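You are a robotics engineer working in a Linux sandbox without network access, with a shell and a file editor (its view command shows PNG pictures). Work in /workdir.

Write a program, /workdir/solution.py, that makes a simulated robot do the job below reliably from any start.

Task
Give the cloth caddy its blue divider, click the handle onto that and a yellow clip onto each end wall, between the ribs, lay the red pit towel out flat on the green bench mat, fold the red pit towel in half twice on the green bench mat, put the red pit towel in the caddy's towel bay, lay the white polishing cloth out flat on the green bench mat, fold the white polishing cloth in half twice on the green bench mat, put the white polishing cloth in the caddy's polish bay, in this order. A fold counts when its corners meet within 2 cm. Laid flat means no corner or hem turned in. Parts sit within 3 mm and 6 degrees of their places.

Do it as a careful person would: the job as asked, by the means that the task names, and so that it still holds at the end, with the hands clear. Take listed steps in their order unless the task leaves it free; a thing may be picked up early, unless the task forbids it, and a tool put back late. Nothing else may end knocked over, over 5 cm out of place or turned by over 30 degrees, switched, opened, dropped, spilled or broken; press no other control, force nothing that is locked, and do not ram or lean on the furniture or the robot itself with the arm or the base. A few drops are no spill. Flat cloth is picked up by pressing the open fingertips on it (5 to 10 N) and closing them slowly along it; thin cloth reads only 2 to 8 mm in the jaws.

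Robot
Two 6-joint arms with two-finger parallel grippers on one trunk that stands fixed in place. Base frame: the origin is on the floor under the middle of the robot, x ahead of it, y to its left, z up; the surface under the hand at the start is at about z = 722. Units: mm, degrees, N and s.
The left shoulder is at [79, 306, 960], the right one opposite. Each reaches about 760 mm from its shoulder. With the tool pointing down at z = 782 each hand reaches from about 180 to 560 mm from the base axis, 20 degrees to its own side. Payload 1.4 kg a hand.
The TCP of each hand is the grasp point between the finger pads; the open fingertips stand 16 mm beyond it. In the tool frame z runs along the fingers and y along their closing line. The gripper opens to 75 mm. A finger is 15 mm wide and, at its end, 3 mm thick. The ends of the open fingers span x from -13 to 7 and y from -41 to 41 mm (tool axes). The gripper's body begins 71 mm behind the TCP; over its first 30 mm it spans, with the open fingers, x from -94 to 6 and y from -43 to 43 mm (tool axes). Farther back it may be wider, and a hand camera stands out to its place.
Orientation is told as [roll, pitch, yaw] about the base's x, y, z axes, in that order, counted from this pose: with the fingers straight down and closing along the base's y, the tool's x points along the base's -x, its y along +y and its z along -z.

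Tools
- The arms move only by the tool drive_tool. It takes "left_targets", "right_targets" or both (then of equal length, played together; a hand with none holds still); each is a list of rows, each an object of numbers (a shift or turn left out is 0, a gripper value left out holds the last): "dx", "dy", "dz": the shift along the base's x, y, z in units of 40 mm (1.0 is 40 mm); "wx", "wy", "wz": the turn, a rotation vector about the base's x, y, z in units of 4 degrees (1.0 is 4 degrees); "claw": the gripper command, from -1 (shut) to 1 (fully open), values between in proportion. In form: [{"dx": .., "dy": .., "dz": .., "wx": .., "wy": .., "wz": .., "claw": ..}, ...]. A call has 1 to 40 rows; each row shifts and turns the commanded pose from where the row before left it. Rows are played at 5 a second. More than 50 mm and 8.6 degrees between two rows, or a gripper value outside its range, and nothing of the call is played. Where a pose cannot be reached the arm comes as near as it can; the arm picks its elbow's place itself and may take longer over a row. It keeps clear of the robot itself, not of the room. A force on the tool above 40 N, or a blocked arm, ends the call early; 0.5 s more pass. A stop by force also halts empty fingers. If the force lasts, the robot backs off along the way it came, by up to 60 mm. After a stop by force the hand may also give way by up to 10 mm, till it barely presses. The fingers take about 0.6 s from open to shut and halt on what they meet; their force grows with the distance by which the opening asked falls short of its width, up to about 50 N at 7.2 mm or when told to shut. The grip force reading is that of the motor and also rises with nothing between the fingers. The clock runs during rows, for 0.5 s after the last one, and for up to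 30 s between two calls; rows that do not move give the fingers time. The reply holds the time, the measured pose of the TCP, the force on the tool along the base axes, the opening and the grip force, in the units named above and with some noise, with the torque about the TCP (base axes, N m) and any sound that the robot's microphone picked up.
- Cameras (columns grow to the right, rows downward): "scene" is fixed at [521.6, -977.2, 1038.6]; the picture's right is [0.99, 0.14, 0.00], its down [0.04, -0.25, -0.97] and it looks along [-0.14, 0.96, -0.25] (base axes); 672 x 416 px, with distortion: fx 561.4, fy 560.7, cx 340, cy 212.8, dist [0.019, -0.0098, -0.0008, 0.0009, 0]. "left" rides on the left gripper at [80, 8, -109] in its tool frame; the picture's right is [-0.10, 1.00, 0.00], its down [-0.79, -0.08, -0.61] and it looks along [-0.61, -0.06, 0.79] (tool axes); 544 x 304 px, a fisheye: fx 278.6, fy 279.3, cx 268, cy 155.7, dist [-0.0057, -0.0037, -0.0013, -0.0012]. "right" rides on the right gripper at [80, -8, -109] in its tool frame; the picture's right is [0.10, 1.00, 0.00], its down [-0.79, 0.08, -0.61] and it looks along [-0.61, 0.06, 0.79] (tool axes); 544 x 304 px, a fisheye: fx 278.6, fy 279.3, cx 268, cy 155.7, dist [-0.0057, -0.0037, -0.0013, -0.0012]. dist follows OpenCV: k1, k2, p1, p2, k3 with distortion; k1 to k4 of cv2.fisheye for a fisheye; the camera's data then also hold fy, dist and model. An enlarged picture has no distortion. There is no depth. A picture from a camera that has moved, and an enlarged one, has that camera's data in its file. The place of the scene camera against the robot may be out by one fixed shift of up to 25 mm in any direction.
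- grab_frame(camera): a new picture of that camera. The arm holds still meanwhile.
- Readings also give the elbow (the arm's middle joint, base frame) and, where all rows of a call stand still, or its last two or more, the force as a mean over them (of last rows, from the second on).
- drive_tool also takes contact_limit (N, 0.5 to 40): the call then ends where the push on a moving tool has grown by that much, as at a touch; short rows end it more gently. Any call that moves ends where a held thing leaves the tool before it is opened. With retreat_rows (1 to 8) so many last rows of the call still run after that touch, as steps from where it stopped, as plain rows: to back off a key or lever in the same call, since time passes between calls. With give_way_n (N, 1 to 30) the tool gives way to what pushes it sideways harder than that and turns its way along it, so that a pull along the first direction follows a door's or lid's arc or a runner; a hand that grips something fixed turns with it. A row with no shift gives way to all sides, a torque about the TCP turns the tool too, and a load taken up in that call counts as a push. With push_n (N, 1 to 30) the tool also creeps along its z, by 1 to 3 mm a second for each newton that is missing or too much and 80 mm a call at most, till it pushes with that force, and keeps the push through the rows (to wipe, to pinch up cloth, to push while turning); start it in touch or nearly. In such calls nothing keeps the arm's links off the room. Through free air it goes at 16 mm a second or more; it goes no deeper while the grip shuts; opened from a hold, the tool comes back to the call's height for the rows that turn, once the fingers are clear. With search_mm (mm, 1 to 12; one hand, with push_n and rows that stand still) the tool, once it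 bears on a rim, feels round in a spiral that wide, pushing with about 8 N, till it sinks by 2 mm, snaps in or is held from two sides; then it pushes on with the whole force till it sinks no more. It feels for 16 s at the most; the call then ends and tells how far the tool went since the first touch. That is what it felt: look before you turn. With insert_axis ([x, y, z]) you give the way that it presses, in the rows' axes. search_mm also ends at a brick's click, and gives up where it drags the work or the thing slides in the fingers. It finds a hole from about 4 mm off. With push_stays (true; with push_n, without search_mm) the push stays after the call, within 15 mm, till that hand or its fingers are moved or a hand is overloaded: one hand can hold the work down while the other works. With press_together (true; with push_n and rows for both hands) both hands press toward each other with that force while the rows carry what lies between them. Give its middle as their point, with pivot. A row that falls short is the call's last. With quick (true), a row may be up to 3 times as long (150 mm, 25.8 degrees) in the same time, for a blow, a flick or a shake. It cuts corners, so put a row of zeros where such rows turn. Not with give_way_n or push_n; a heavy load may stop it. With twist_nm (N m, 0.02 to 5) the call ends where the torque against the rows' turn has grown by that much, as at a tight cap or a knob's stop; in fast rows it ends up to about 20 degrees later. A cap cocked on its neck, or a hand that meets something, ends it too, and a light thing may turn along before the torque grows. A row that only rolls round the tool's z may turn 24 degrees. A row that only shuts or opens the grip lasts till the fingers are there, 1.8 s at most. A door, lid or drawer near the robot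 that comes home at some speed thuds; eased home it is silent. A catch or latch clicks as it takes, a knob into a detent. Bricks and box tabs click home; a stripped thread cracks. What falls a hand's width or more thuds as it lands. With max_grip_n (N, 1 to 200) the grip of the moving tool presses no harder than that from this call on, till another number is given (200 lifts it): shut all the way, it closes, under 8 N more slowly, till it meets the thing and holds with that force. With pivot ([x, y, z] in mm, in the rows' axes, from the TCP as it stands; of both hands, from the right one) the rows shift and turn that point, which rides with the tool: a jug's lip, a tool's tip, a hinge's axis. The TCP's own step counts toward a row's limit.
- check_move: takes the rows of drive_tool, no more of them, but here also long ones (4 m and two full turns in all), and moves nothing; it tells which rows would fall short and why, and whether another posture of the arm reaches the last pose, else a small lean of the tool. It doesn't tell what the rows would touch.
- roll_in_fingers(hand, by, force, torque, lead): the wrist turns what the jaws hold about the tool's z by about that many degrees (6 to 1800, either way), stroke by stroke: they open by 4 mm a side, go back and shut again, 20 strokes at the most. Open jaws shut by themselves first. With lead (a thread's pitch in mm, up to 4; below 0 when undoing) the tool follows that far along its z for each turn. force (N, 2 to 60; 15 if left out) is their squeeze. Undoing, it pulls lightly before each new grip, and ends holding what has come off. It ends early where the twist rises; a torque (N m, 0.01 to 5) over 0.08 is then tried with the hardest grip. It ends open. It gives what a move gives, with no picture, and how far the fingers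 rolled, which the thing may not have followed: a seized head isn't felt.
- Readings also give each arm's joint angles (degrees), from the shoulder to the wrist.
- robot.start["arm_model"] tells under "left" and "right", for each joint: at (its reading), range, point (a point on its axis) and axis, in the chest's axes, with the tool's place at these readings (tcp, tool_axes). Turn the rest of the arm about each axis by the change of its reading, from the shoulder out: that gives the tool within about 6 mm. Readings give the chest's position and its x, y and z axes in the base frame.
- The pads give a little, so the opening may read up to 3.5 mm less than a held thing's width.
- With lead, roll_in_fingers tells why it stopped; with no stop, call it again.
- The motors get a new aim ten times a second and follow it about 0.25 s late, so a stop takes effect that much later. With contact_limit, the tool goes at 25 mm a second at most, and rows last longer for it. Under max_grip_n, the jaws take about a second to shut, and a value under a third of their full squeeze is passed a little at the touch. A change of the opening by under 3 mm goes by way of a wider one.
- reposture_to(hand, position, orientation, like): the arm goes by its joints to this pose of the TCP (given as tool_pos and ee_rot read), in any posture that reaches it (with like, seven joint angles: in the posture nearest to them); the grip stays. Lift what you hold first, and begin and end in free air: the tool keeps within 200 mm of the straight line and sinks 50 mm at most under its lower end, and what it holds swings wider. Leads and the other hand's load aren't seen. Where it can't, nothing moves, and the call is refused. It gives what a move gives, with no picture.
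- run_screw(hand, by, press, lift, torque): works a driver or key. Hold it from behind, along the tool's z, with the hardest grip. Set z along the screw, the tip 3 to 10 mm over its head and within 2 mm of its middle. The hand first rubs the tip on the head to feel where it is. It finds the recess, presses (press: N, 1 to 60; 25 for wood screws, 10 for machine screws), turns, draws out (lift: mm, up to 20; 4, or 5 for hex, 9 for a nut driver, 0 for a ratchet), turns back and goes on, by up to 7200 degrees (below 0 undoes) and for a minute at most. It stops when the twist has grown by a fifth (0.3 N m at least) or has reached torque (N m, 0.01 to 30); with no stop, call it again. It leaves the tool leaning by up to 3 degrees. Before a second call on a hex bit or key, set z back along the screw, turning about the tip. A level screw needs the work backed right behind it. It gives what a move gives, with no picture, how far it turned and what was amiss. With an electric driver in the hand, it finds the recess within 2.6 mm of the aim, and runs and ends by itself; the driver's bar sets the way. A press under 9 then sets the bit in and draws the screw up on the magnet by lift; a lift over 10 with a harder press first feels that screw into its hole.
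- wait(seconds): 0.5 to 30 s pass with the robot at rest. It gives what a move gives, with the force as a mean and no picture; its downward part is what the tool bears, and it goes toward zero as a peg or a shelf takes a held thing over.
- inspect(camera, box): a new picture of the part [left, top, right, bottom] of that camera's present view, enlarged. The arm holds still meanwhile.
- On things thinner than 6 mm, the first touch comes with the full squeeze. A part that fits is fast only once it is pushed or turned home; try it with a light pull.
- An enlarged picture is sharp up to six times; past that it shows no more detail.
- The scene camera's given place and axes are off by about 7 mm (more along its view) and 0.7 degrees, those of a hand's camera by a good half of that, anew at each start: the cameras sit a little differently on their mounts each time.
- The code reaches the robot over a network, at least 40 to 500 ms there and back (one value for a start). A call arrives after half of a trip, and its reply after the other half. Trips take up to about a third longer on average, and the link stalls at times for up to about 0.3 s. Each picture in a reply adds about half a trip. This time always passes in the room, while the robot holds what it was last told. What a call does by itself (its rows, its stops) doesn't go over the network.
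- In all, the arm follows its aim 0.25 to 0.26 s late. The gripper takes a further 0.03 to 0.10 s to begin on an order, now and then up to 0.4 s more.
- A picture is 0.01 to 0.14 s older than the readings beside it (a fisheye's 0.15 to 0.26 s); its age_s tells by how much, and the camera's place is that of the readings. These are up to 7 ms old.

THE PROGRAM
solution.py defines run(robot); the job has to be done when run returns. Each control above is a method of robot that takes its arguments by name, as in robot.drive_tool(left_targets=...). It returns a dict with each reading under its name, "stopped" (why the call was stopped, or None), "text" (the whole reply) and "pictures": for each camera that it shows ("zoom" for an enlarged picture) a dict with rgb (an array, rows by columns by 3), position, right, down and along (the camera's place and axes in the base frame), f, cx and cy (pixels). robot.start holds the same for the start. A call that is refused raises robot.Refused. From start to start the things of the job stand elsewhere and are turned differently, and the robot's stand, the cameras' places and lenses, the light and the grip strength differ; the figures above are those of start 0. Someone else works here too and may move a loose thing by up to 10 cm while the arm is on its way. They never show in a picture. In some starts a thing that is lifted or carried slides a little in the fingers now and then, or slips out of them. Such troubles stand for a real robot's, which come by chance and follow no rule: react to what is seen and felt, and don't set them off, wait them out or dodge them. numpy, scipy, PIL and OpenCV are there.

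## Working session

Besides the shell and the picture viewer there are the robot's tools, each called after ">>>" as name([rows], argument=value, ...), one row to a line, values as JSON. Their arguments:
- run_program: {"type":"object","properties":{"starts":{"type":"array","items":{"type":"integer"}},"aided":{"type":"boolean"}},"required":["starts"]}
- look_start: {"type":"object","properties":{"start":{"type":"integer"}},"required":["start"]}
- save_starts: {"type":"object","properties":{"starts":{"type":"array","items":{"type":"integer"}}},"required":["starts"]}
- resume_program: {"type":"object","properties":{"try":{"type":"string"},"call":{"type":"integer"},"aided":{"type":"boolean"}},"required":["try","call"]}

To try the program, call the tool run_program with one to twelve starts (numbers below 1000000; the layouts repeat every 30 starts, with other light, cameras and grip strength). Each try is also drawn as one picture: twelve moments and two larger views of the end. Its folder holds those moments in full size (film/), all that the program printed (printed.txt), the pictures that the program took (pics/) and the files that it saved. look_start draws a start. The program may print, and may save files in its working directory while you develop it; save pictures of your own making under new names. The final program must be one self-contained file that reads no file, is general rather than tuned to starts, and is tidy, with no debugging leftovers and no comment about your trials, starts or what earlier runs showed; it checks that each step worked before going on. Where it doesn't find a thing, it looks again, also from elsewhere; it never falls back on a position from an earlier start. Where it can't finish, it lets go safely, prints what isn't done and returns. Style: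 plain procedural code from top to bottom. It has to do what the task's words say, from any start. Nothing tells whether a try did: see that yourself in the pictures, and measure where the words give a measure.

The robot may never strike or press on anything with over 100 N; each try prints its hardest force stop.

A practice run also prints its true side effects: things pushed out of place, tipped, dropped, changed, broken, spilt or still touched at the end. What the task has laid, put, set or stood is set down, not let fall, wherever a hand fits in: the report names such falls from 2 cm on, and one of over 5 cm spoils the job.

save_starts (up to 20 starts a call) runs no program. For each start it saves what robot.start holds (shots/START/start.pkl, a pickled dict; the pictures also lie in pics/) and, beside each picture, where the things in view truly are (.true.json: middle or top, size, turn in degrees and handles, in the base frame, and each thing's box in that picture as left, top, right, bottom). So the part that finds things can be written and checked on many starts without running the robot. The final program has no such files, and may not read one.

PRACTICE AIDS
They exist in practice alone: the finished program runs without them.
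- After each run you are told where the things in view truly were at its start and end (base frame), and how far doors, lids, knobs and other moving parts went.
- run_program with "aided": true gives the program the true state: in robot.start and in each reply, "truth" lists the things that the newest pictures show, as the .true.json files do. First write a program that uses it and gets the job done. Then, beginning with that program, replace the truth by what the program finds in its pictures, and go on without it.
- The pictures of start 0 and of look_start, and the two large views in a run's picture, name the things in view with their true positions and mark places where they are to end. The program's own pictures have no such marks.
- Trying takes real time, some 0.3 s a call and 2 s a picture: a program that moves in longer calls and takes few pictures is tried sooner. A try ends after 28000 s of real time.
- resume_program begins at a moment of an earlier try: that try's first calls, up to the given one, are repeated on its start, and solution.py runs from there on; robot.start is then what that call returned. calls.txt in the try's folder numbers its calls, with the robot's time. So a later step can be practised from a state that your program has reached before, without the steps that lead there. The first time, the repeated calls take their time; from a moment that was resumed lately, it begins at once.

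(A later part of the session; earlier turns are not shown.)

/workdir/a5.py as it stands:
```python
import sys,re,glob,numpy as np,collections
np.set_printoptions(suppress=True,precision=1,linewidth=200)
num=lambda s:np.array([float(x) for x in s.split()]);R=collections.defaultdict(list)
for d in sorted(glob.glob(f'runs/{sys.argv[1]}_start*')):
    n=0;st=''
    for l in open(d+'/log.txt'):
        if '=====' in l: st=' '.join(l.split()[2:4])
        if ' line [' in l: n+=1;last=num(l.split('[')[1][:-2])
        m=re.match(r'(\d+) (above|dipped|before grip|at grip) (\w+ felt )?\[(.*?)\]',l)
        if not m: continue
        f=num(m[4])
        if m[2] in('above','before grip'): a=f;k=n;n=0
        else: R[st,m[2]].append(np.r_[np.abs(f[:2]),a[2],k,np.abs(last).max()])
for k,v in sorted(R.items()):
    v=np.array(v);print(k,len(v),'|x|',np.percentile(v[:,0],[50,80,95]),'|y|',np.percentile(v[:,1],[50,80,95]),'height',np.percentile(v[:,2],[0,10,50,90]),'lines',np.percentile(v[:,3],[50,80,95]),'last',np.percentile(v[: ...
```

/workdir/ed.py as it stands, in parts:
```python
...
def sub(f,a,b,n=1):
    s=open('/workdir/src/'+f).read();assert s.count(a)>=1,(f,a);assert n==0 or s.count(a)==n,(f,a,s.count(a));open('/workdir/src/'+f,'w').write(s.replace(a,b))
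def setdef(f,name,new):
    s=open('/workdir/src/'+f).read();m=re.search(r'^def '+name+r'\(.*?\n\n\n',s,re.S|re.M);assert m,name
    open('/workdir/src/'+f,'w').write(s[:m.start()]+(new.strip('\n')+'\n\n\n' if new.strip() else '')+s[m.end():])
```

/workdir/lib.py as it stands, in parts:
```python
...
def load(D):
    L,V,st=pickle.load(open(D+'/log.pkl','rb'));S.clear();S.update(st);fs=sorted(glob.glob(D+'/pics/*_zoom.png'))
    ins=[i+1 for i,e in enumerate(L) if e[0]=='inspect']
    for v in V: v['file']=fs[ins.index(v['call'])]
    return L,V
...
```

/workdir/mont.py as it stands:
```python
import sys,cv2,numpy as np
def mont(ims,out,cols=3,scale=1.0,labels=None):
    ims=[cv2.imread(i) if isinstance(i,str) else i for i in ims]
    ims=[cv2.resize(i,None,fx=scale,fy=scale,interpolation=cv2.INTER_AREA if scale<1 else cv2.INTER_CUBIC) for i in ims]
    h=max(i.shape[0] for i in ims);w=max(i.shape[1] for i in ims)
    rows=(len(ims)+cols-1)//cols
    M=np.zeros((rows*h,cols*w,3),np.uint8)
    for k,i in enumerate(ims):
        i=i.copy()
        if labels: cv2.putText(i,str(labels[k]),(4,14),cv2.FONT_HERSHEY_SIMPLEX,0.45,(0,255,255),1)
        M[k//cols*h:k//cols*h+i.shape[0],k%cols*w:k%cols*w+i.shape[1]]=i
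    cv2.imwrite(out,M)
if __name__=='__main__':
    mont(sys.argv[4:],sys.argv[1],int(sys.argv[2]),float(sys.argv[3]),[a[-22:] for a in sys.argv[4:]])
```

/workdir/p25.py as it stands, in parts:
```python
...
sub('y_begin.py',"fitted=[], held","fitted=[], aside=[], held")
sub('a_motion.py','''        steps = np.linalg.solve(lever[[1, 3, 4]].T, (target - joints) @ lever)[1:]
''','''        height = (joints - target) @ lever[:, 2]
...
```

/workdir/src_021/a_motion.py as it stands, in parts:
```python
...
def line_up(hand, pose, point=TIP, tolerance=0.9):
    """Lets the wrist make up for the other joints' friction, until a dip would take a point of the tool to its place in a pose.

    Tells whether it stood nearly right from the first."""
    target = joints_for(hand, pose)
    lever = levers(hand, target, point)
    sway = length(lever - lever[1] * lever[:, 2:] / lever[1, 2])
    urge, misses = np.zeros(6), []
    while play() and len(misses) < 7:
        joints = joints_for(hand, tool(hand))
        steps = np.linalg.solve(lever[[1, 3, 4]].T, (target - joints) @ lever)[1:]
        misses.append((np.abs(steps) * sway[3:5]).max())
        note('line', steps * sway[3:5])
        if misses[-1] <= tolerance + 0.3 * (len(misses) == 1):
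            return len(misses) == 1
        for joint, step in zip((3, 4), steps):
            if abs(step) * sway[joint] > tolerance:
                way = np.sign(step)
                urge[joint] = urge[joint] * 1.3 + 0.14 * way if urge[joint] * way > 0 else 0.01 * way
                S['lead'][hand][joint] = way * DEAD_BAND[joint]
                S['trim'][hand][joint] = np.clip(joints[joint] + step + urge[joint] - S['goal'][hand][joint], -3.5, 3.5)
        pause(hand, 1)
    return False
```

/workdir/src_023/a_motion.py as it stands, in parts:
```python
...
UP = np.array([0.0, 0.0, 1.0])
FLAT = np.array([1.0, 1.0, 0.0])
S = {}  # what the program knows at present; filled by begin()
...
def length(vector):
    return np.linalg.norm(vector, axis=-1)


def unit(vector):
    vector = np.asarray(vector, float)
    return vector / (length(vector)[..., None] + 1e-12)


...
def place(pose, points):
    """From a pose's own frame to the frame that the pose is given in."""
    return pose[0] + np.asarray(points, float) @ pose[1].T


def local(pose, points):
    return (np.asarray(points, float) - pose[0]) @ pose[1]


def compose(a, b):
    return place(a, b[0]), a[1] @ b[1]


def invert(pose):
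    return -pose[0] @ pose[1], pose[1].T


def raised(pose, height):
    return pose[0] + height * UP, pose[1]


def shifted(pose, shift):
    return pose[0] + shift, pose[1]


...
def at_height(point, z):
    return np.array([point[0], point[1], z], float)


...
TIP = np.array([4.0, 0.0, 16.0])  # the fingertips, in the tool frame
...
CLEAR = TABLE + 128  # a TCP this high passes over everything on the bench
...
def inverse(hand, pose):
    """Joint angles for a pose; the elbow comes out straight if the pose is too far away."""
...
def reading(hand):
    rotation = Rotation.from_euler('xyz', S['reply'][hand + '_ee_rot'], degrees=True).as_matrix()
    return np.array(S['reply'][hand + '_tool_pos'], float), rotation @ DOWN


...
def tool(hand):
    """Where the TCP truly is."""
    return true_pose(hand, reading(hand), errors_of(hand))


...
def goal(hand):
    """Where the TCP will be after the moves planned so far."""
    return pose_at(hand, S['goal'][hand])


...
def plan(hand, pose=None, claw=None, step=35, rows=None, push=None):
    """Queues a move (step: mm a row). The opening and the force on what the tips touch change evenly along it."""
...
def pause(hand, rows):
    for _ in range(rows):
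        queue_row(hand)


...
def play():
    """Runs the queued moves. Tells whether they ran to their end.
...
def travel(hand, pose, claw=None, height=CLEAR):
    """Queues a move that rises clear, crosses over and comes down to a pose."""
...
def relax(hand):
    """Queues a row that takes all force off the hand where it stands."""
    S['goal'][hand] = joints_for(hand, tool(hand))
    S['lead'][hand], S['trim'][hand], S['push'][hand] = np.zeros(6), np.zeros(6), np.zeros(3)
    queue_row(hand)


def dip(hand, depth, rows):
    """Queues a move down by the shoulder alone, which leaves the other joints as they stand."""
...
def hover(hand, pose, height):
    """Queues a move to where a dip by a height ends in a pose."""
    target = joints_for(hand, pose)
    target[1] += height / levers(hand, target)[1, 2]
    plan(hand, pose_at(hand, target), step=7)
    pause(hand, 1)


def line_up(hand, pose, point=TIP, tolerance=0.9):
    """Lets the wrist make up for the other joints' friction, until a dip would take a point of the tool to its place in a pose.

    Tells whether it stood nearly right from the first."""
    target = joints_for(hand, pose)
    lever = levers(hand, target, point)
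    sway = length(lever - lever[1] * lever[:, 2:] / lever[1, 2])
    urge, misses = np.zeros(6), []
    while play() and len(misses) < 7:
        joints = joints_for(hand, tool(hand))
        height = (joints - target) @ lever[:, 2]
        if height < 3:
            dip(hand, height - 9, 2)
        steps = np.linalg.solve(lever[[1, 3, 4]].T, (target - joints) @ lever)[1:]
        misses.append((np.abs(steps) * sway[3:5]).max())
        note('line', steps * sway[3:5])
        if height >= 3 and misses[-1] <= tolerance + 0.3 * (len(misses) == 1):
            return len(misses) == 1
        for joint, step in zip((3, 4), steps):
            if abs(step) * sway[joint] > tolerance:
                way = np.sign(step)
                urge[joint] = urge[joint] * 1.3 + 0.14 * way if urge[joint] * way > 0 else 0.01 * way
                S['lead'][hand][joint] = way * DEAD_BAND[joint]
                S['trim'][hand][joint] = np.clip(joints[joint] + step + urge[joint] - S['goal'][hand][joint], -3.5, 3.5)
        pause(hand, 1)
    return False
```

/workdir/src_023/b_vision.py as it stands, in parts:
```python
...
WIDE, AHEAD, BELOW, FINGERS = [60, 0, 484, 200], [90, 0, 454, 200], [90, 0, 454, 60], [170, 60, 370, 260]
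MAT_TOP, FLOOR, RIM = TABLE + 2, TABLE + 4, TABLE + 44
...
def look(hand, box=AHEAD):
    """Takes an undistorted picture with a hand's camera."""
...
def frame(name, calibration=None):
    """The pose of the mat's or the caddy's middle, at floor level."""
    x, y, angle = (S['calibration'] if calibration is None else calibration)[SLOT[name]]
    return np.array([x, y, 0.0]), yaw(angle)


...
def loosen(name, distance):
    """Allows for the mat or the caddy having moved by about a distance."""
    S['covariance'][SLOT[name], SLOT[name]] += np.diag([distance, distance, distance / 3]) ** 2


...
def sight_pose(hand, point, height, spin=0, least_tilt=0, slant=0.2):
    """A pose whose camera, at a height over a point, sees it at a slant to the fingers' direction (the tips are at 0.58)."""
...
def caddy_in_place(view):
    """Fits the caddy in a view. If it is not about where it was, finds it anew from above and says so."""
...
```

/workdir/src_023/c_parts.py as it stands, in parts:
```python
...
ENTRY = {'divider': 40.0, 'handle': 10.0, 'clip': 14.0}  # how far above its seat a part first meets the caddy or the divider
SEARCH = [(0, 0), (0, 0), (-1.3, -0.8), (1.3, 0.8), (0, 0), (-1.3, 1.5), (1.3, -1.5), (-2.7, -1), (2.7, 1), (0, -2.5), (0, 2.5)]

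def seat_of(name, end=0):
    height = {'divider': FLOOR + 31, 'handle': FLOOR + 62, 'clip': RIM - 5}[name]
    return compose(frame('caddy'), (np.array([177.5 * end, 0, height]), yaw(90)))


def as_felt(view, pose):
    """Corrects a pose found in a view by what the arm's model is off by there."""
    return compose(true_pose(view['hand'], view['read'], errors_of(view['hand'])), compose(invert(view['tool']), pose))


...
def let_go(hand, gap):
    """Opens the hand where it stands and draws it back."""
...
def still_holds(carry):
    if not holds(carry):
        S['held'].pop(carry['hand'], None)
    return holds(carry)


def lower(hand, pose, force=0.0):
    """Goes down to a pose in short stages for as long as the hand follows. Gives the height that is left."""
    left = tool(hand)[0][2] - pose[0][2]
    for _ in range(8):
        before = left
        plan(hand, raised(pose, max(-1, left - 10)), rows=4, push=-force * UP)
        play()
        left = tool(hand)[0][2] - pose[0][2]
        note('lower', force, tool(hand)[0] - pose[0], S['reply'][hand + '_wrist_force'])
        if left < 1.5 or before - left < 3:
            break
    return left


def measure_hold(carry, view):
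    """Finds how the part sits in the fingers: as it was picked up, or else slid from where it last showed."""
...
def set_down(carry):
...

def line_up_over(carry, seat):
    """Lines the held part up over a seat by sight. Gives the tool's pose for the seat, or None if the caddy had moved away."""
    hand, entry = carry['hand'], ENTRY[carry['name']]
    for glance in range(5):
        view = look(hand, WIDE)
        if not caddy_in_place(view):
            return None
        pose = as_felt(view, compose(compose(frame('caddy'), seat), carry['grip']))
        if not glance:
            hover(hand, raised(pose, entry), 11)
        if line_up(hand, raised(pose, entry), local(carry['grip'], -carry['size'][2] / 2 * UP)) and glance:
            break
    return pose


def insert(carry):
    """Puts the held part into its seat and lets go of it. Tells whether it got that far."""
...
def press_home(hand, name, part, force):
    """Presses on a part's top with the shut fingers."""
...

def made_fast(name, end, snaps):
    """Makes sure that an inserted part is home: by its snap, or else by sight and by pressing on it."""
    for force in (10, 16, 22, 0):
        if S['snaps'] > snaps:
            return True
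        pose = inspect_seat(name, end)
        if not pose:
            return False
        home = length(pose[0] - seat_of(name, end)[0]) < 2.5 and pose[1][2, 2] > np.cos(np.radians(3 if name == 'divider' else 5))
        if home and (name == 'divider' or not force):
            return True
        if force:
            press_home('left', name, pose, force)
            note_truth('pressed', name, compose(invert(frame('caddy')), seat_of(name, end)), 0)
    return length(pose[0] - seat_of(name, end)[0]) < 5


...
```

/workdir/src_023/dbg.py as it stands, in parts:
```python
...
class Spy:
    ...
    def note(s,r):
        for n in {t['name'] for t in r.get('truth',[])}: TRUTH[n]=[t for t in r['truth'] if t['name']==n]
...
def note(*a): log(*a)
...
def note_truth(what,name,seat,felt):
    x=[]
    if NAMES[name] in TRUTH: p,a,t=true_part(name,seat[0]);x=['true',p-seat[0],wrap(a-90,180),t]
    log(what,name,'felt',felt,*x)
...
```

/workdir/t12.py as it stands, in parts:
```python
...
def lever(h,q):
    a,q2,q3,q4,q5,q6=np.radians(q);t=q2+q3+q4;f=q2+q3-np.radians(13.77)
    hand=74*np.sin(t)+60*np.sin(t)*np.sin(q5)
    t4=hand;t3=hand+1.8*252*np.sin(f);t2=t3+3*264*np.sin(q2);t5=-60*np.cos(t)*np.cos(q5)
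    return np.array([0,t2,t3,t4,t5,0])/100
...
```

```bash
cd /workdir; grep -l search_mm src/*.py src_0*/*.py | head; sed -n '/===== clip 1/,$p' runs/023_start251/log.txt | cut -c1-140 | head -75
```

```text
src_012/c_parts.py
132 ===== clip 1 219.4
135 locate {'caddy': 0.98, 'mat': 0.97} [ 0.0 -0.0 -0.0  0.4 -0.2 -0.2]
137 locate {'caddy': 0.97, 'mat': 1.0} [ 0.0  0.0 -0.0  0.4  0.2 -0.1]
137 spot clip 0.71
137 fit clip 0.93 err [-0.4 -0.1  0.5] 0.4 tilt 0 0.0
137 spot clip 0.12
137 carry left clip cost 12.74 w 36.0 tilt 40.0 [0.0 2.7 3.4] [638.7  42.3 761.0]
140 locate {'caddy': 0.8, 'mat': 1.0} [-0.1  0.1  0.1 -0.1  0.0  0.0]
140 fit clip 1.0 err [-0.8  0.1  1.0] -0.07 tilt 0 0.0
141 line [-1.8 -1.3]
142 locate {'caddy': 0.77, 'mat': 1.0} [ 0.0 -0.0  0.0  0.1  0.1  0.0]
142 fit clip 0.97 err [-1.2  0.1  1.2] -0.05 tilt 0 0.0
142 line [-1.3 -0.9]
142 before grip clip felt [ 2.4 -4.1 19.6] true [ 1.2 -0.1 -1.2] 0.0 0
143 at grip [-2.0  1.6 -0.8] [-0.8, -0.9, 2.5]
144 closed 34.8
147 fit clip 0.61 err [-2.3  1.4  1.2] 0.42 tilt 1 0.61
148 locate {'caddy': 0.96, 'mat': 1.0} [-0.1  0.1  0.0 -0.5  0.3  0.2]
149 line [-1.3  3.8]
150 line [-0.2  1.9]
151 line [ 0.2 -1.0]
152 line [ 0.4 -1.6]
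153 line [ 0.5 -0.4]
154 locate {'caddy': 0.92, 'mat': 1.0} [ 0.0 -0.0 -0.0  0.2 -0.2 -0.1]
154 line [-0.4  0.9]
155 line [0.4 1.5]
156 line [0.6 1.1]
157 line [ 0.9 -0.6]
158 locate {'caddy': 0.84, 'mat': 1.0} [-0.0  0.0  0.0  0.3  0.2  0.0]
158 line [ 0.5 -2.1]
159 line [ 0.6 -0.8]
160 locate {'caddy': 0.97, 'mat': 1.0} [ 0.0 -0.0  0.0  0.3  0.0  0.1]
160 line [ 0.7 -1.3]
161 line [ 0.5 -1.7]
162 line [ 0.5 -0.8]
163 locate {'caddy': 0.89, 'mat': 1.0} [ 0.0 -0.0 -0.0 -0.0 -0.2 -0.0]
163 line [0.5 0.7]
163 above clip felt [ 1.8 -0.0 18.3] true [ 4.5  0.2 17.0] -1.0 1
164 dipped clip felt [ 2.1  0.1 18.1] true [ 4.5  0.2 17.0] -1.0 1
165 lower 0.0 [ 5.2 -0.1 14.8] [-5.9, 2.3, 1.1]
166 lower 0.0 [ 7.2 -1.3 11.6] [1.0, 0.1, 1.8]
167 lower 0.0 [ 7.1 -1.2 10.0] [1.9, -0.6, 2.3]
170 fit clip 0.61 err [-1.0  0.8  1.2] 0.84 tilt 1 0.86
171 locate {'caddy': 0.98, 'mat': 1.0} [-0.0  0.0  0.0  0.2  0.5 -0.1]
172 line [-2.0 -1.0]
173 line [-1.1 -1.2]
174 line [0.4 0.3]
175 locate {'caddy': 0.92, 'mat': 1.0} [ 0.0  0.0  0.0 -0.5  0.4  0.0]
175 line [1.2 0.8]
175 above clip felt [ 4.6 -1.7 27.6] true [ 7.5 -1.8 27.0] 0.0 2
176 dipped clip felt [ 4.1 -1.5 22.8] true [ 6.5 -0.8 22.0] 0.0 2
177 lower 0.0 [ 2.7 -0.9 16.4] [0.7, -0.4, 2.0]
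178 lower 0.0 [ 4.2 -1.8 12.8] [2.1, 0.3, 2.7]
179 lower 0.0 [ 4.5 -1.7  9.0] [0.8, 0.7, 1.7]
180 lower 0.0 [ 4.3 -1.6  6.7] [0.8, -1.0, 2.5]
183 fit clip 0.61 err [-0.4  0.5  0.9] 0.95 tilt 1 0.5
184 locate {'caddy': 0.97, 'mat': 1.0} [-0.0  0.0  0.0  1.6 -0.9  0.1]
185 line [-0.3 -1.2]
186 locate {'caddy': 0.92, 'mat': 1.0} [ 0.0  0.0  0.0 -1.0  0.5 -0.1]
186 line [ 1.8 -0.3]
187 line [-2.3 -0.4]
188 line [-3.2 -0.3]
189 line [-2.3 -0.3]
190 line [-2.1 -0.4]
191 line [-0.8  0.0]
192 locate {'caddy': 0.86, 'mat': 1.0} [ 0.0 -0.0 -0.0 -0.2  0.3 -0.0]
192 line [-1.1 -0.5]
193 line [-1.2  0.2]
194 line [-1.0 -0.3]
195 line [-1.0 -0.9]
196 line [0.3 0.7]
197 locate {'caddy': 0.93, 'mat': 1.0} [-0.0  0.0  0.0 -0.0  0.4  0.0]
197 line [ 0.1 -0.5]
197 above clip felt [ 1.2 -2.6 23.7] true [ 3.5 -2.8 23.0] 0.0 1
198 dipped clip felt [ 1.0 -3.9 20.3] true [ 4.5 -2.8 20.0] 0.0 2
```

```bash
cd /workdir; grep -n -B3 -A12 search_mm src_012/c_parts.py | head -50; for s in 243 244 246 247 251 253 255 257 262 264 265 269; do echo -n "$s "; grep "before grip clip" runs/023_start$s/log.txt | tail -1 | cut -d' ' -f1,5- | tr '\n' ' ';  grep "at grip" runs/023_start$s/log.txt | tail -1 | cut -d']' -f1; done; python3 a5.py 023
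```

```text
337-
338-def feel_in(hand, force):
339-    """Lets the robot feel round for the opening that the held part rests beside."""
340:    S['reply'] = S['robot'].drive_tool(**{hand + '_targets': [{'claw': -1.0}] * 3}, push_n=force, search_mm=5, insert_axis=[0, 0, -1])
341-    S['snaps'] += 'heard: snap' in S['reply']['text'] or 'heard: click' in S['reply']['text']
342-    forget_command(hand)
343-
344-
345-def insert(carry):
346-    """Puts the held part into its seat and lets go of it. Tells whether it got that far."""
347-    hand, name, entry = carry['hand'], carry['name'], ENTRY[carry['name']]
348-    seat, snaps = compose(invert(frame('caddy')), carry['target']), S['snaps']
349-    for index, offset in enumerate(SEARCH):
350-        if name == 'handle' and index % 4 == 0:  # it is too glossy to be measured against the caddy
351-            travel(hand, sight_pose(hand, place(frame('mat'), [-50, 60, MAT_TOP]), 200, slant=0.5))
352-            measure_hold(carry, look(hand, FINGERS), 'not green')
243 255 felt [ 2.5 -4.2 20.3] true [-0.0 -1.7 -1.4] -89.0 0 256 at grip [-0.2  2.2 -0.5
244 176 felt [ 4.8 -5.6 20.6] true [ 1.1 -0.0 -1.2] 0.0 0 177 at grip [-1.3  1.6  0.0
246 346 felt [ 3.9 -7.1 31.6] true [ 0.8  0.1 -1.6] -29.0 0 348 at grip [-2.0 -3.1  0.7
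247 315 felt [ 3.5 -4.9 18.4] true [ 0.2 -0.5 -0.9] -50.0 0 316 at grip [-0.8  1.2 -1.8
251 142 felt [ 2.4 -4.1 19.6] true [ 1.2 -0.1 -1.2] 0.0 0 143 at grip [-2.0  1.6 -0.8
253 178 felt [ 3.8 -2.2 18.5] true [ 0.6 -0.7 -0.6] -19.0 0 179 at grip [-2.3  2.8 -1.4
255 164 felt [ 2.9 -5.1 19.2] true [ 1.2 -0.0 -1.3] 0.0 0 165 at grip [-2.9  2.5 -1.5
257 207 felt [ 2.7 -5.9 27.8] true [-3.8 -2.7 -2.6] 9.0 0 208 at grip [-2.5 -1.6  0.1
262 192 felt [ 4.4 -2.1 17.7] true [ 1.0  0.0 -1.1] 0.0 0 193 at grip [-2.5  3.4 -1.9
264 176 felt [ 4.6 -5.3 27.3] true [-1.8 -2.8 -2.0] 10.0 0 177 at grip [1.4 2.6 0.4
265 182 felt [ 1.6 -7.7 29.1] true [ 0.7  0.3 -1.2] -30.0 0 183 at grip [-1.0 -0.1  1.6
269 182 felt [ 1.7 -4.8 26.8] true [-1.1 -0.7 -2.8] 11.0 0 184 at grip [ 1.7 -4.9  2.1
('clip -1', 'at grip') 17 |x| [1.2 2.3 3. ] |y| [1.5 2.3 3.6] height [18.5 19.7 24.1 27.4] lines [3.  3.  4.2] last [1.1 1.9]
('clip -1', 'dipped') 17 |x| [0.5 1.  2.1] |y| [0.6 1.2 1.7] height [20.6 21.1 22.5 24. ] lines [5.  7.  8.2] last [0.6 1. ]
('clip 1', 'at grip') 20 |x| [1.9 2.5 2.9] |y| [1.9 3.  4. ] height [17.4 18.3 24.8 29.9] lines [3.  6.  7.1] last [1.1 1.6]
('clip 1', 'dipped') 69 |x| [1.6 2.5 4. ] |y| [1.2 2.1 3.3] height [17.2 18.5 23.  28.1] lines [ 5. 10. 15.] last [0.7 1.2]
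('divider 0', 'at grip') 12 |x| [1.1 1.5 2.2] |y| [0.8 1.4 2.5] height [29.2 29.3 33.3 34.7] lines [ 6.   8.6 12.3] last [1.1 1.2]
('divider 0', 'dipped') 25 |x| [1.3 1.8 2.2] |y| [1.  2.1 2.8] height [45.  45.5 48.7 51.1] lines [12.  17.  18.8] last [0.7 1.1]
('handle 0', 'at grip') 12 |x| [1.1 1.8 2.3] |y| [1.  2.2 3.1] height [23.8 25.7 27.2 29.7] lines [3. 6. 6.] last [0.9 1.3]
('handle 0', 'dipped') 19 |x| [1.5 2.9 4.4] |y| [1.  1.5 2.8] height [13.2 14.1 17.7 21.2] lines [ 5.  12.8 19.1] last [0.8 1.4]
```

```bash
cd /workdir; cat > a15.py <<'E'
from lib import *
np.set_printoptions(precision=2)
L,VV=load(f'runs/{sys.argv[1]}_start{sys.argv[2]}');h=sys.argv[5] if len(sys.argv)>5 else 'left';last=None
for i in range(int(sys.argv[3])-1,int(sys.argv[4])):
    e=L[i]
    if e[0]!='drive_tool': continue
    S['reply']=e[2];q=inverse(h,reading(h));c=inverse(h,e[3][h]);t=place(reading(h),TIP)
    if last is not None: print(i+1,e[4].split('>')[-2][:7],'cmd-q',c-q,'dq',q-last[0],'dtip',(t-last[1]).round(1))
    last=q,t
print(q)
E
python3 a15.py 023 251 146 180
```

```text
149 line_up cmd-q [-0.07  1.84 -0.26 -0.22 -0.85  0.37] dq [-0.12  0.83  0.80 -2.77 -0.82  0.47] dtip [ 4.70 -0.60 -7.90]
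150 line_up cmd-q [-0.06  1.59 -0.20 -0.84  1.30  0.34] dq [-0.00  0.26 -0.06 -0.31  0.82  0.03] dtip [-0.30 -2.70 -2.20]
151 line_up cmd-q [-0.08  1.55 -0.21 -0.75  0.49  0.31] dq [ 0.02  0.04  0.01 -0.09  0.96  0.02] dtip [-0.80 -2.80 -0.70]
152 line_up cmd-q [-0.05  1.03 -0.03 -0.83 -1.06  0.23] dq [-0.03  0.52 -0.19  0.09 -0.20  0.08] dtip [-0.90  0.80 -4.40]
153 line_up cmd-q [-0.04  0.87 -0.18 -0.65 -1.01  0.13] dq [-0.00  0.16  0.16 -0.18 -0.35  0.11] dtip [-0.10  1.30 -2.20]
155 line_up cmd-q [-0.05 -1.78 -0.21 -0.42 -0.84  0.16] dq [ 0.01 -0.17  0.04 -0.25 -0.17 -0.04] dtip [ 1.40 -0.10  2.20]
156 line_up cmd-q [-0.10 -1.77 -0.20 -0.40  0.75  0.11] dq [ 0.05 -0.01 -0.01 -0.02  0.66  0.05] dtip [-0.40 -1.50 -0.10]
157 line_up cmd-q [-0.09 -1.94  0.17 -0.65  0.76  0.13] dq [-0.01  0.17 -0.37  0.24  0.44 -0.02] dtip [-0.40 -1.50 -0.20]
159 line_up cmd-q [-0.16 -1.82 -0.11 -0.42 -1.33  0.12] dq [ 0.07 -0.14  0.27 -0.24 -0.28  0.01] dtip [0.80 1.50 0.40]
161 line_up cmd-q [-0.07 -1.86 -0.00 -0.51 -0.81  0.12] dq [-0.08  0.03 -0.10  0.08 -0.30  0.01] dtip [0.00 0.10 0.30]
162 line_up cmd-q [-0.03 -1.84  0.00 -0.50 -0.90  0.14] dq [-0.04 -0.02 -0.00 -0.01 -0.47 -0.02] dtip [0.50 0.90 0.50]
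164 insert cmd-q [-0.02  1.02  0.24 -0.62 -0.74  0.20] dq [-0.01  0.28 -0.24  0.13 -0.16 -0.06] dtip [-0.10  0.50 -1.70]
165 lower cmd-q [-0.20  1.65 -0.40 -0.57 -0.21  0.19] dq [-0.05  0.85 -0.77 -0.71 -0.12  0.07] dtip [ 3.20 -1.80 -2.70]
166 lower cmd-q [-0.20  1.65  0.36  0.24 -0.23  0.19] dq [-0.01  0.26  0.59 -1.30  0.01 -0.02] dtip [ 1.30 -0.90 -3.80]
167 lower cmd-q [-0.20  1.73  0.63 -0.06 -0.23  0.18] dq [-0.00  0.18 -0.02 -0.16 -0.00 -0.00] dtip [ 0.10 -0.10 -1.50]
168 insert cmd-q [-0.03 -2.41 -0.55  0.77  0.13  0.01] dq [ 0.22 -0.36 -2.72  3.97  0.02 -0.03] dtip [-0.80  3.10 13.10]
169 insert cmd-q [-0.49 -1.58 -1.00  0.96 -1.03 -0.77] dq [-0.44 -0.43 -0.89  3.24 -0.57 -0.67] dtip [-8.20  0.20  4.00]
172 line_up cmd-q [-0.19 -0.11  0.37 -0.86 -0.88 -0.08] dq [-0.05 -0.05  3.07 -3.76 -0.12  0.02] dtip [  1.00  -0.70 -11.40]
173 line_up cmd-q [-0.14 -2.28  0.37 -1.06 -0.82  0.01] dq [-0.05 -0.11 -0.00 -0.25 -0.20 -0.08] dtip [ 1.20 -0.60  1.90]
174 line_up cmd-q [-0.19 -1.90  0.30 -0.75 -1.05 -0.08] dq [ 0.05 -0.98  0.07 -0.47 -0.20  0.09] dtip [ 4.40 -1.00 11.30]
176 insert cmd-q [-0.14  1.58  0.08 -0.32 -0.85 -0.10] dq [-0.04  0.51  0.22 -0.42 -0.20  0.02] dtip [-0.80  0.60 -5.90]
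177 lower cmd-q [-0.18  1.23  0.98 -0.79 -0.52 -0.37] dq [-0.03  0.72 -0.20  0.04  0.01 -0.04] dtip [-1.40  0.40 -6.60]
178 lower cmd-q [-0.16  1.64  0.48 -0.09 -0.39 -0.33] dq [-0.04  0.08  0.97 -1.67 -0.15 -0.06] dtip [ 1.60 -0.80 -3.50]
179 lower cmd-q [-0.18  1.55  0.61 -0.11 -0.41 -0.35] dq [ 0.01  0.38  0.11 -0.50  0.01  0.01] dtip [ 0.20  0.00 -3.80]
180 lower cmd-q [-0.18  1.90  0.18  0.05 -0.37 -0.38] dq [-0.01 -0.03  0.65 -0.71 -0.04  0.02] dtip [-0.20  0.10 -2.30]
[-27.97  71.60  43.26  26.70  71.05 -21.48]
```

```bash
cd /workdir; cat > p26.py <<'E'
from ed import *
f='c_parts.py'
sub('a_motion.py','''        height = (joints - target) @ lever[:, 2]
        if height < 3:
            dip(hand, height - 9, 2)
''','')
sub('a_motion.py',"if height >= 3 and misses[-1]","if misses[-1]")
sub('a_motion.py',"while play() and len(misses) < 7:","while play() and len(misses) < 5:")
sub(f,"SEARCH = [(0, 0), (0, 0), (-1.3, -0.8), (1.3, 0.8), (0, 0), (-1.3, 1.5), (1.3, -1.5), (-2.7, -1), (2.7, 1), (0, -2.5), (0, 2.5)]",
 "SEARCH = [(0, 0), (-2.2, 0), (0, 2), (2.2, 0), (0, -2), (-2, -1.5)]")
setdef(f,'engaged','''def astray(carry, pose):
    """Where the middle of the held part's underside is, from where it belongs, in the caddy's axes."""
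    point = local(carry['grip'], -carry['size'][2] / 2 * UP)
    return (place(tool(carry['hand']), point) - place(pose, point)) @ frame('caddy')[1]


def engaged(carry, pose, depth=4):
    """Whether the held part has entered its seat, rather than resting on it or passing beside it."""
    off = astray(carry, pose)
    return off[2] < ENTRY[carry['name']] - depth and abs(off[0]) < 4


def touch_down(carry, pose):
    """Lowers the held part until it meets the mouth of its seat."""
    for _ in range(3):
        height = astray(carry, pose)[2] - ENTRY[carry['name']]
        if height > 2.5:
            dip(carry['hand'], min(height + 1, 16), 3)
            play()


def feel_in(carry, pose):
    """Presses the held part lightly on the mouth of its seat in one place after another, until it sinks."""
    hand, entry = carry['hand'], ENTRY[carry['name']]
    relax(hand)
    start, shift, force = goal(hand), np.zeros(3), 3.5 if carry['name'] == 'divider' else 5
    for target in SEARCH:
        for _ in range(4):
            shift[:2] += np.clip(1.1 * (target - astray(carry, pose)[:2]), -2.5, 2.5)
            resting = at_height(start[0] + frame('caddy')[1] @ shift, tool(hand)[0][2]), start[1]
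            plan(hand, raised(resting, 0.5), rows=2, push=np.zeros(3))
            pause(hand, 1)
            plan(hand, raised(resting, -3), rows=1)
            plan(hand, rows=2, push=-force * UP)
            moved = play()
            off = astray(carry, pose)
            note_truth('peck', carry['name'], compose(invert(frame('caddy')), compose(pose, invert(carry['grip']))), np.r_[off, shift[:2]])
            if not moved or off[2] < entry - 4 or length(off[:2]) > 9:
                return
            if length(target - off[:2]) < 1:
                break
''')
setdef(f,'line_up_over','''def line_up_over(carry, seat):
    """Lines the held part up over a seat by sight. Gives the tool's pose for the seat, or None if the caddy had moved away."""
    hand, entry = carry['hand'], ENTRY[carry['name']]
    for glance in range(2):
        view = look(hand, WIDE)
        if not caddy_in_place(view):
            return None
        sight = unit(place(frame('caddy'), seat[0]) - view['camera'][0]) * FLAT
        nearer = -2 * length(sight) ** 5 * sight  # along a flat line of sight the seat seems farther than it is
        pose = as_felt(view, compose(shifted(compose(frame('caddy'), seat), nearer), carry['grip']))
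        if not glance:
            hover(hand, raised(pose, entry), 12)
        line_up(hand, raised(pose, entry), local(carry['grip'], -carry['size'][2] / 2 * UP), 1.1 if glance else 2)
    return pose
''')
setdef(f,'insert','''def insert(carry):
    """Puts the held part into its seat and lets go of it. Tells whether it got that far."""
    hand, name, entry = carry['hand'], carry['name'], ENTRY[carry['name']]
    seat, snaps = compose(invert(frame('caddy')), carry['target']), S['snaps']
    for attempt in range(7):
        if name == 'handle' and attempt % 2 == 0:  # it is too glossy to be measured against the caddy
            travel(hand, sight_pose(hand, place(frame('mat'), [-50, 60, MAT_TOP]), 200, slant=0.5))
            measure_hold(carry, look(hand, FINGERS))
        travel(hand, raised(compose(compose(frame('caddy'), seat), carry['grip']), entry + 22), height=CLEAR + 25 * (name == 'divider'))
        if name != 'handle':
            measure_hold(carry, look(hand, AHEAD if name == 'divider' else FINGERS))
        pose = line_up_over(carry, seat)
        if not still_holds(carry):
            return False
        if not pose:
            continue
        note_truth('above', name, seat, astray(carry, pose))
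        touch_down(carry, pose)
        note_truth('dipped', name, seat, astray(carry, pose))
        feel_in(carry, pose)
        for force in (3, 6) if name == 'divider' else (8, 14):
            if engaged(carry, pose, 2.5) and S['snaps'] == snaps and (name != 'divider' or astray(carry, pose)[2] > 3):
                lower(hand, shifted(pose, frame('caddy')[1] @ astray(carry, pose) * FLAT / 2), force)
                note_truth('pushed', name, seat, astray(carry, pose))
        across, _, carry['proud'] = astray(carry, pose)
        if S['snaps'] > snaps or engaged(carry, pose) and -4 < carry['proud'] < (12 if abs(across) < 2.2 else 4):
            let_go(hand, carry['gap'])
            note_truth('released', name, seat, 0)
            return True
        relax(hand)
        plan(hand, raised(tool(hand), entry + 20 - carry['proud']), step=8)
        play()
        loosen('caddy', 2)
    if name == 'divider':
        raise RuntimeError('the divider does not go into its place')
    set_down(dict(carry, target=carry['source']))
    return False
''')
sub(f,'''def made_fast(name, end, snaps):
    """Makes sure that an inserted part is home: by its snap, or else by sight and by pressing on it."""
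''','''def made_fast(carry, end, snaps):
    """Makes sure that an inserted part is home: by its snap, or else by sight and by pressing on it."""
    name = carry['name']
    if name != 'divider' and S['snaps'] == snaps and carry['proud'] < 4:
        press_home('left', name, seat_of(name, end), 10)
        note_truth('pressed', name, compose(invert(frame('caddy')), seat_of(name, end)), 0)
''')
sub(f,"made_fast(name, end, snaps):\n            seat","made_fast(carries[-1], end, snaps):\n            seat")
sub(f,"def lower(hand, pose, force=0.0):","def lower(hand, pose, force):")
sub(f,'''for as long as the hand follows. Gives the height that is left."""''','''for as long as the hand follows."""''')
sub(f,'''            break
    return left
''','''            return
''')
sub(f,"note_truth('peck', carry['name'], compose(invert(frame('caddy')), compose(pose, invert(carry['grip']))),","note_truth('peck', carry['name'], carry['seat'],")
sub(f,"    seat, snaps = compose(invert(frame('caddy')), carry['target']), S['snaps']\n","    seat, snaps = compose(invert(frame('caddy')), carry['target']), S['snaps']\n    note('seat', carry.setdefault('seat', seat)[0])\n")
E
python3 p26.py; grep -h -E "pushed|press \[|snap" runs/023_start{244,253,262}/log.txt | cut -c1-130 | head -40; cat src/e14.py
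```

```text
75 pushed divider felt [-0.6  2.0 -0.8] true [0.0 1.0 0.0] 0.0 1
106 TEXT mount>insert>lower>send ['heard: snap']
106 pushed handle felt [ 0.3 -1.1 -2.5] true [0.4 0.0 0.0] 0.0 1
151 pushed clip felt [-0.4 -0.3  8.2] true [-0.6 -1.2 10.0] 0.0 1
152 pushed clip felt [-0.4 -0.2  8.0] true [-0.6 -1.2 10.0] 0.0 1
162 TEXT mount>made_fast>press_home>send ['heard: snap']
162 press [ 1.5 -2.9  0.8] [-1.6, 1.7, 15.1]
198 pushed clip felt [-1.9  0.0  3.7] true [-0.4 -0.2  6.0] 0.0 1
199 pushed clip felt [-3.2 -0.8  0.9] true [-0.4 -0.2  6.0] -1.0 1
209 TEXT mount>made_fast>press_home>send ['heard: snap']
209 press [-1.6 -1.0 -2.7] [-1.7, 1.4, 12.4]
102 pushed divider felt [ 1.0 -0.2 -0.5] true [0.5 0.1 1.0] 0.0 1
137 TEXT mount>insert>lower>send ['heard: snap']
137 pushed handle felt [-0.2 -0.9 -1.9] true [-0.5 -1.3  0.0] 0.0 1
163 TEXT mount>insert>lower>send ['heard: snap']
163 pushed clip felt [-1.4 -1.2 -0.7] true [ 0.1 -0.8  0.0] 0.0 1
259 pushed clip felt [-1.8 -2.0  2.6] true [-0.1  0.9  7.0] -1.0 1
260 pushed clip felt [-3.2 -2.9 -0.1] true [-0.1  0.9  7.0] -1.0 1
270 TEXT mount>made_fast>press_home>send ['heard: snap']
270 press [ 0.5  0.1 -4.2] [3.4, -1.3, 14.4]
65 pushed divider felt [-0.9  1.7  0.4] true [0.1 0.0 2.0] 0.0 2
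118 TEXT mount>insert>lower>send ['heard: snap']
118 pushed handle felt [ 0.6 -1.8 -1.8] true [ 0.1 -1.2  0.0] 0.0 1
170 pushed clip felt [-0.5  0.0  6.2] true [-0.1 -0.3  7.0] 0.0 0
171 pushed clip felt [-0.5  0.0  6.0] true [-0.1 -0.3  7.0] 0.0 0
180 TEXT mount>made_fast>press_home>send ['heard: snap']
180 press [ 0.4 -0.5  0.2] [-0.8, 1.8, 15.5]
280 pushed clip felt [-0.8 -0.8  5.2] true [ 0.3 -0.8  7.0] -1.0 1
281 pushed clip felt [-1.8 -0.9  3.3] true [ 0.3 -0.8  7.0] -1.0 1
293 TEXT mount>made_fast>press_home>send ['heard: snap']
293 press [-0.7 -0.1 -1.8] [-4.4, 2.3, 11.8]
LIMIT=2250
class Late(Exception): pass
def late(t):
    if time.time()-T0>t or S['reply']['time_s']>t*.5: raise Late()
def draw(n,shape):
    late(1850);log('--- op',n,S['reply']['time_s'])
def do(cloth):
    V.update(draw=draw);S['cloth']=cloth;S['squeeze']=22;shape=see_cloth(cloth,on_mat(70,-250));red=cloth['springy'];w=-frame('mat')[1][:,1];ch=lambda *a:a[RNG.integers(len(a))]
    for round_ in range(6):
        shape=lay_flat(cloth,shape);log('FLAT');late(2000)
        if red: V.update(shift=ch(1,1.3),slope=ch(.45,.7),grasp=56);cloth['bite']=ch(46,52)+6*(V['shift']>1)
        else: V.update(shift=1,slope=.45,grasp=ch(56,70),depth=ch(56,42),comb=ch(8,3));cloth['bite']=43-.8*(56-V['depth'])
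        shape,gap=fold_twice(cloth,shape);log('GAP',float(gap))
        if gap<45 or MOCK:
            late(2120);V.update(shift=1,hold=ch(35,65,95) if red else ch(32,55),slope=ch(.45,.7));real=time.time()-T0>1500 or MOCK and round_
            log('===== stow',S['reply']['time_s'],V['hold'],V['slope'],real)
            if real:
                if not red: cloth['bay']='towel';V['other']=-1
                stow(cloth,shape,w,bay_of(cloth));note_stack(cloth,'stowed');log('SETTLE',settle(cloth));note_stack(cloth,'settled');return
            b=on_mat(np.clip(410-frame('mat')[0][0],-60,25),-40,0);stow(cloth,shape,w,b);shape=see_cloth(cloth,b,4);note_stack(cloth,'stowed');log('VIRTUAL',(shape['middle']-b)[:2],(shape['outline']-b).min(0)[:2],(shape['outline']-b).max(0)[:2])
        late(1800);log('===== unfold',S['reply']['time_s'])
        if shape['open']<.7: drag_out(cloth,shape,on_mat(-120,-160));shape=see_cloth(cloth,work_spot())
def main(robot):
    begin(robot);survey()
    S['holder']=((on_mat(190,75,30),np.eye(3)),np.array([30.,180,64]))
    S['fitted']=[((np.array([0,0,746.]),yaw(90)),PLATE),((np.array([0,0,777.]),yaw(90)),TAB),((np.array([0,0,788.]),yaw(90)),SIZE['handle'])]
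    try: do(POLISHER if START%2 else TOWEL)
    except Late: log('LATE')
```

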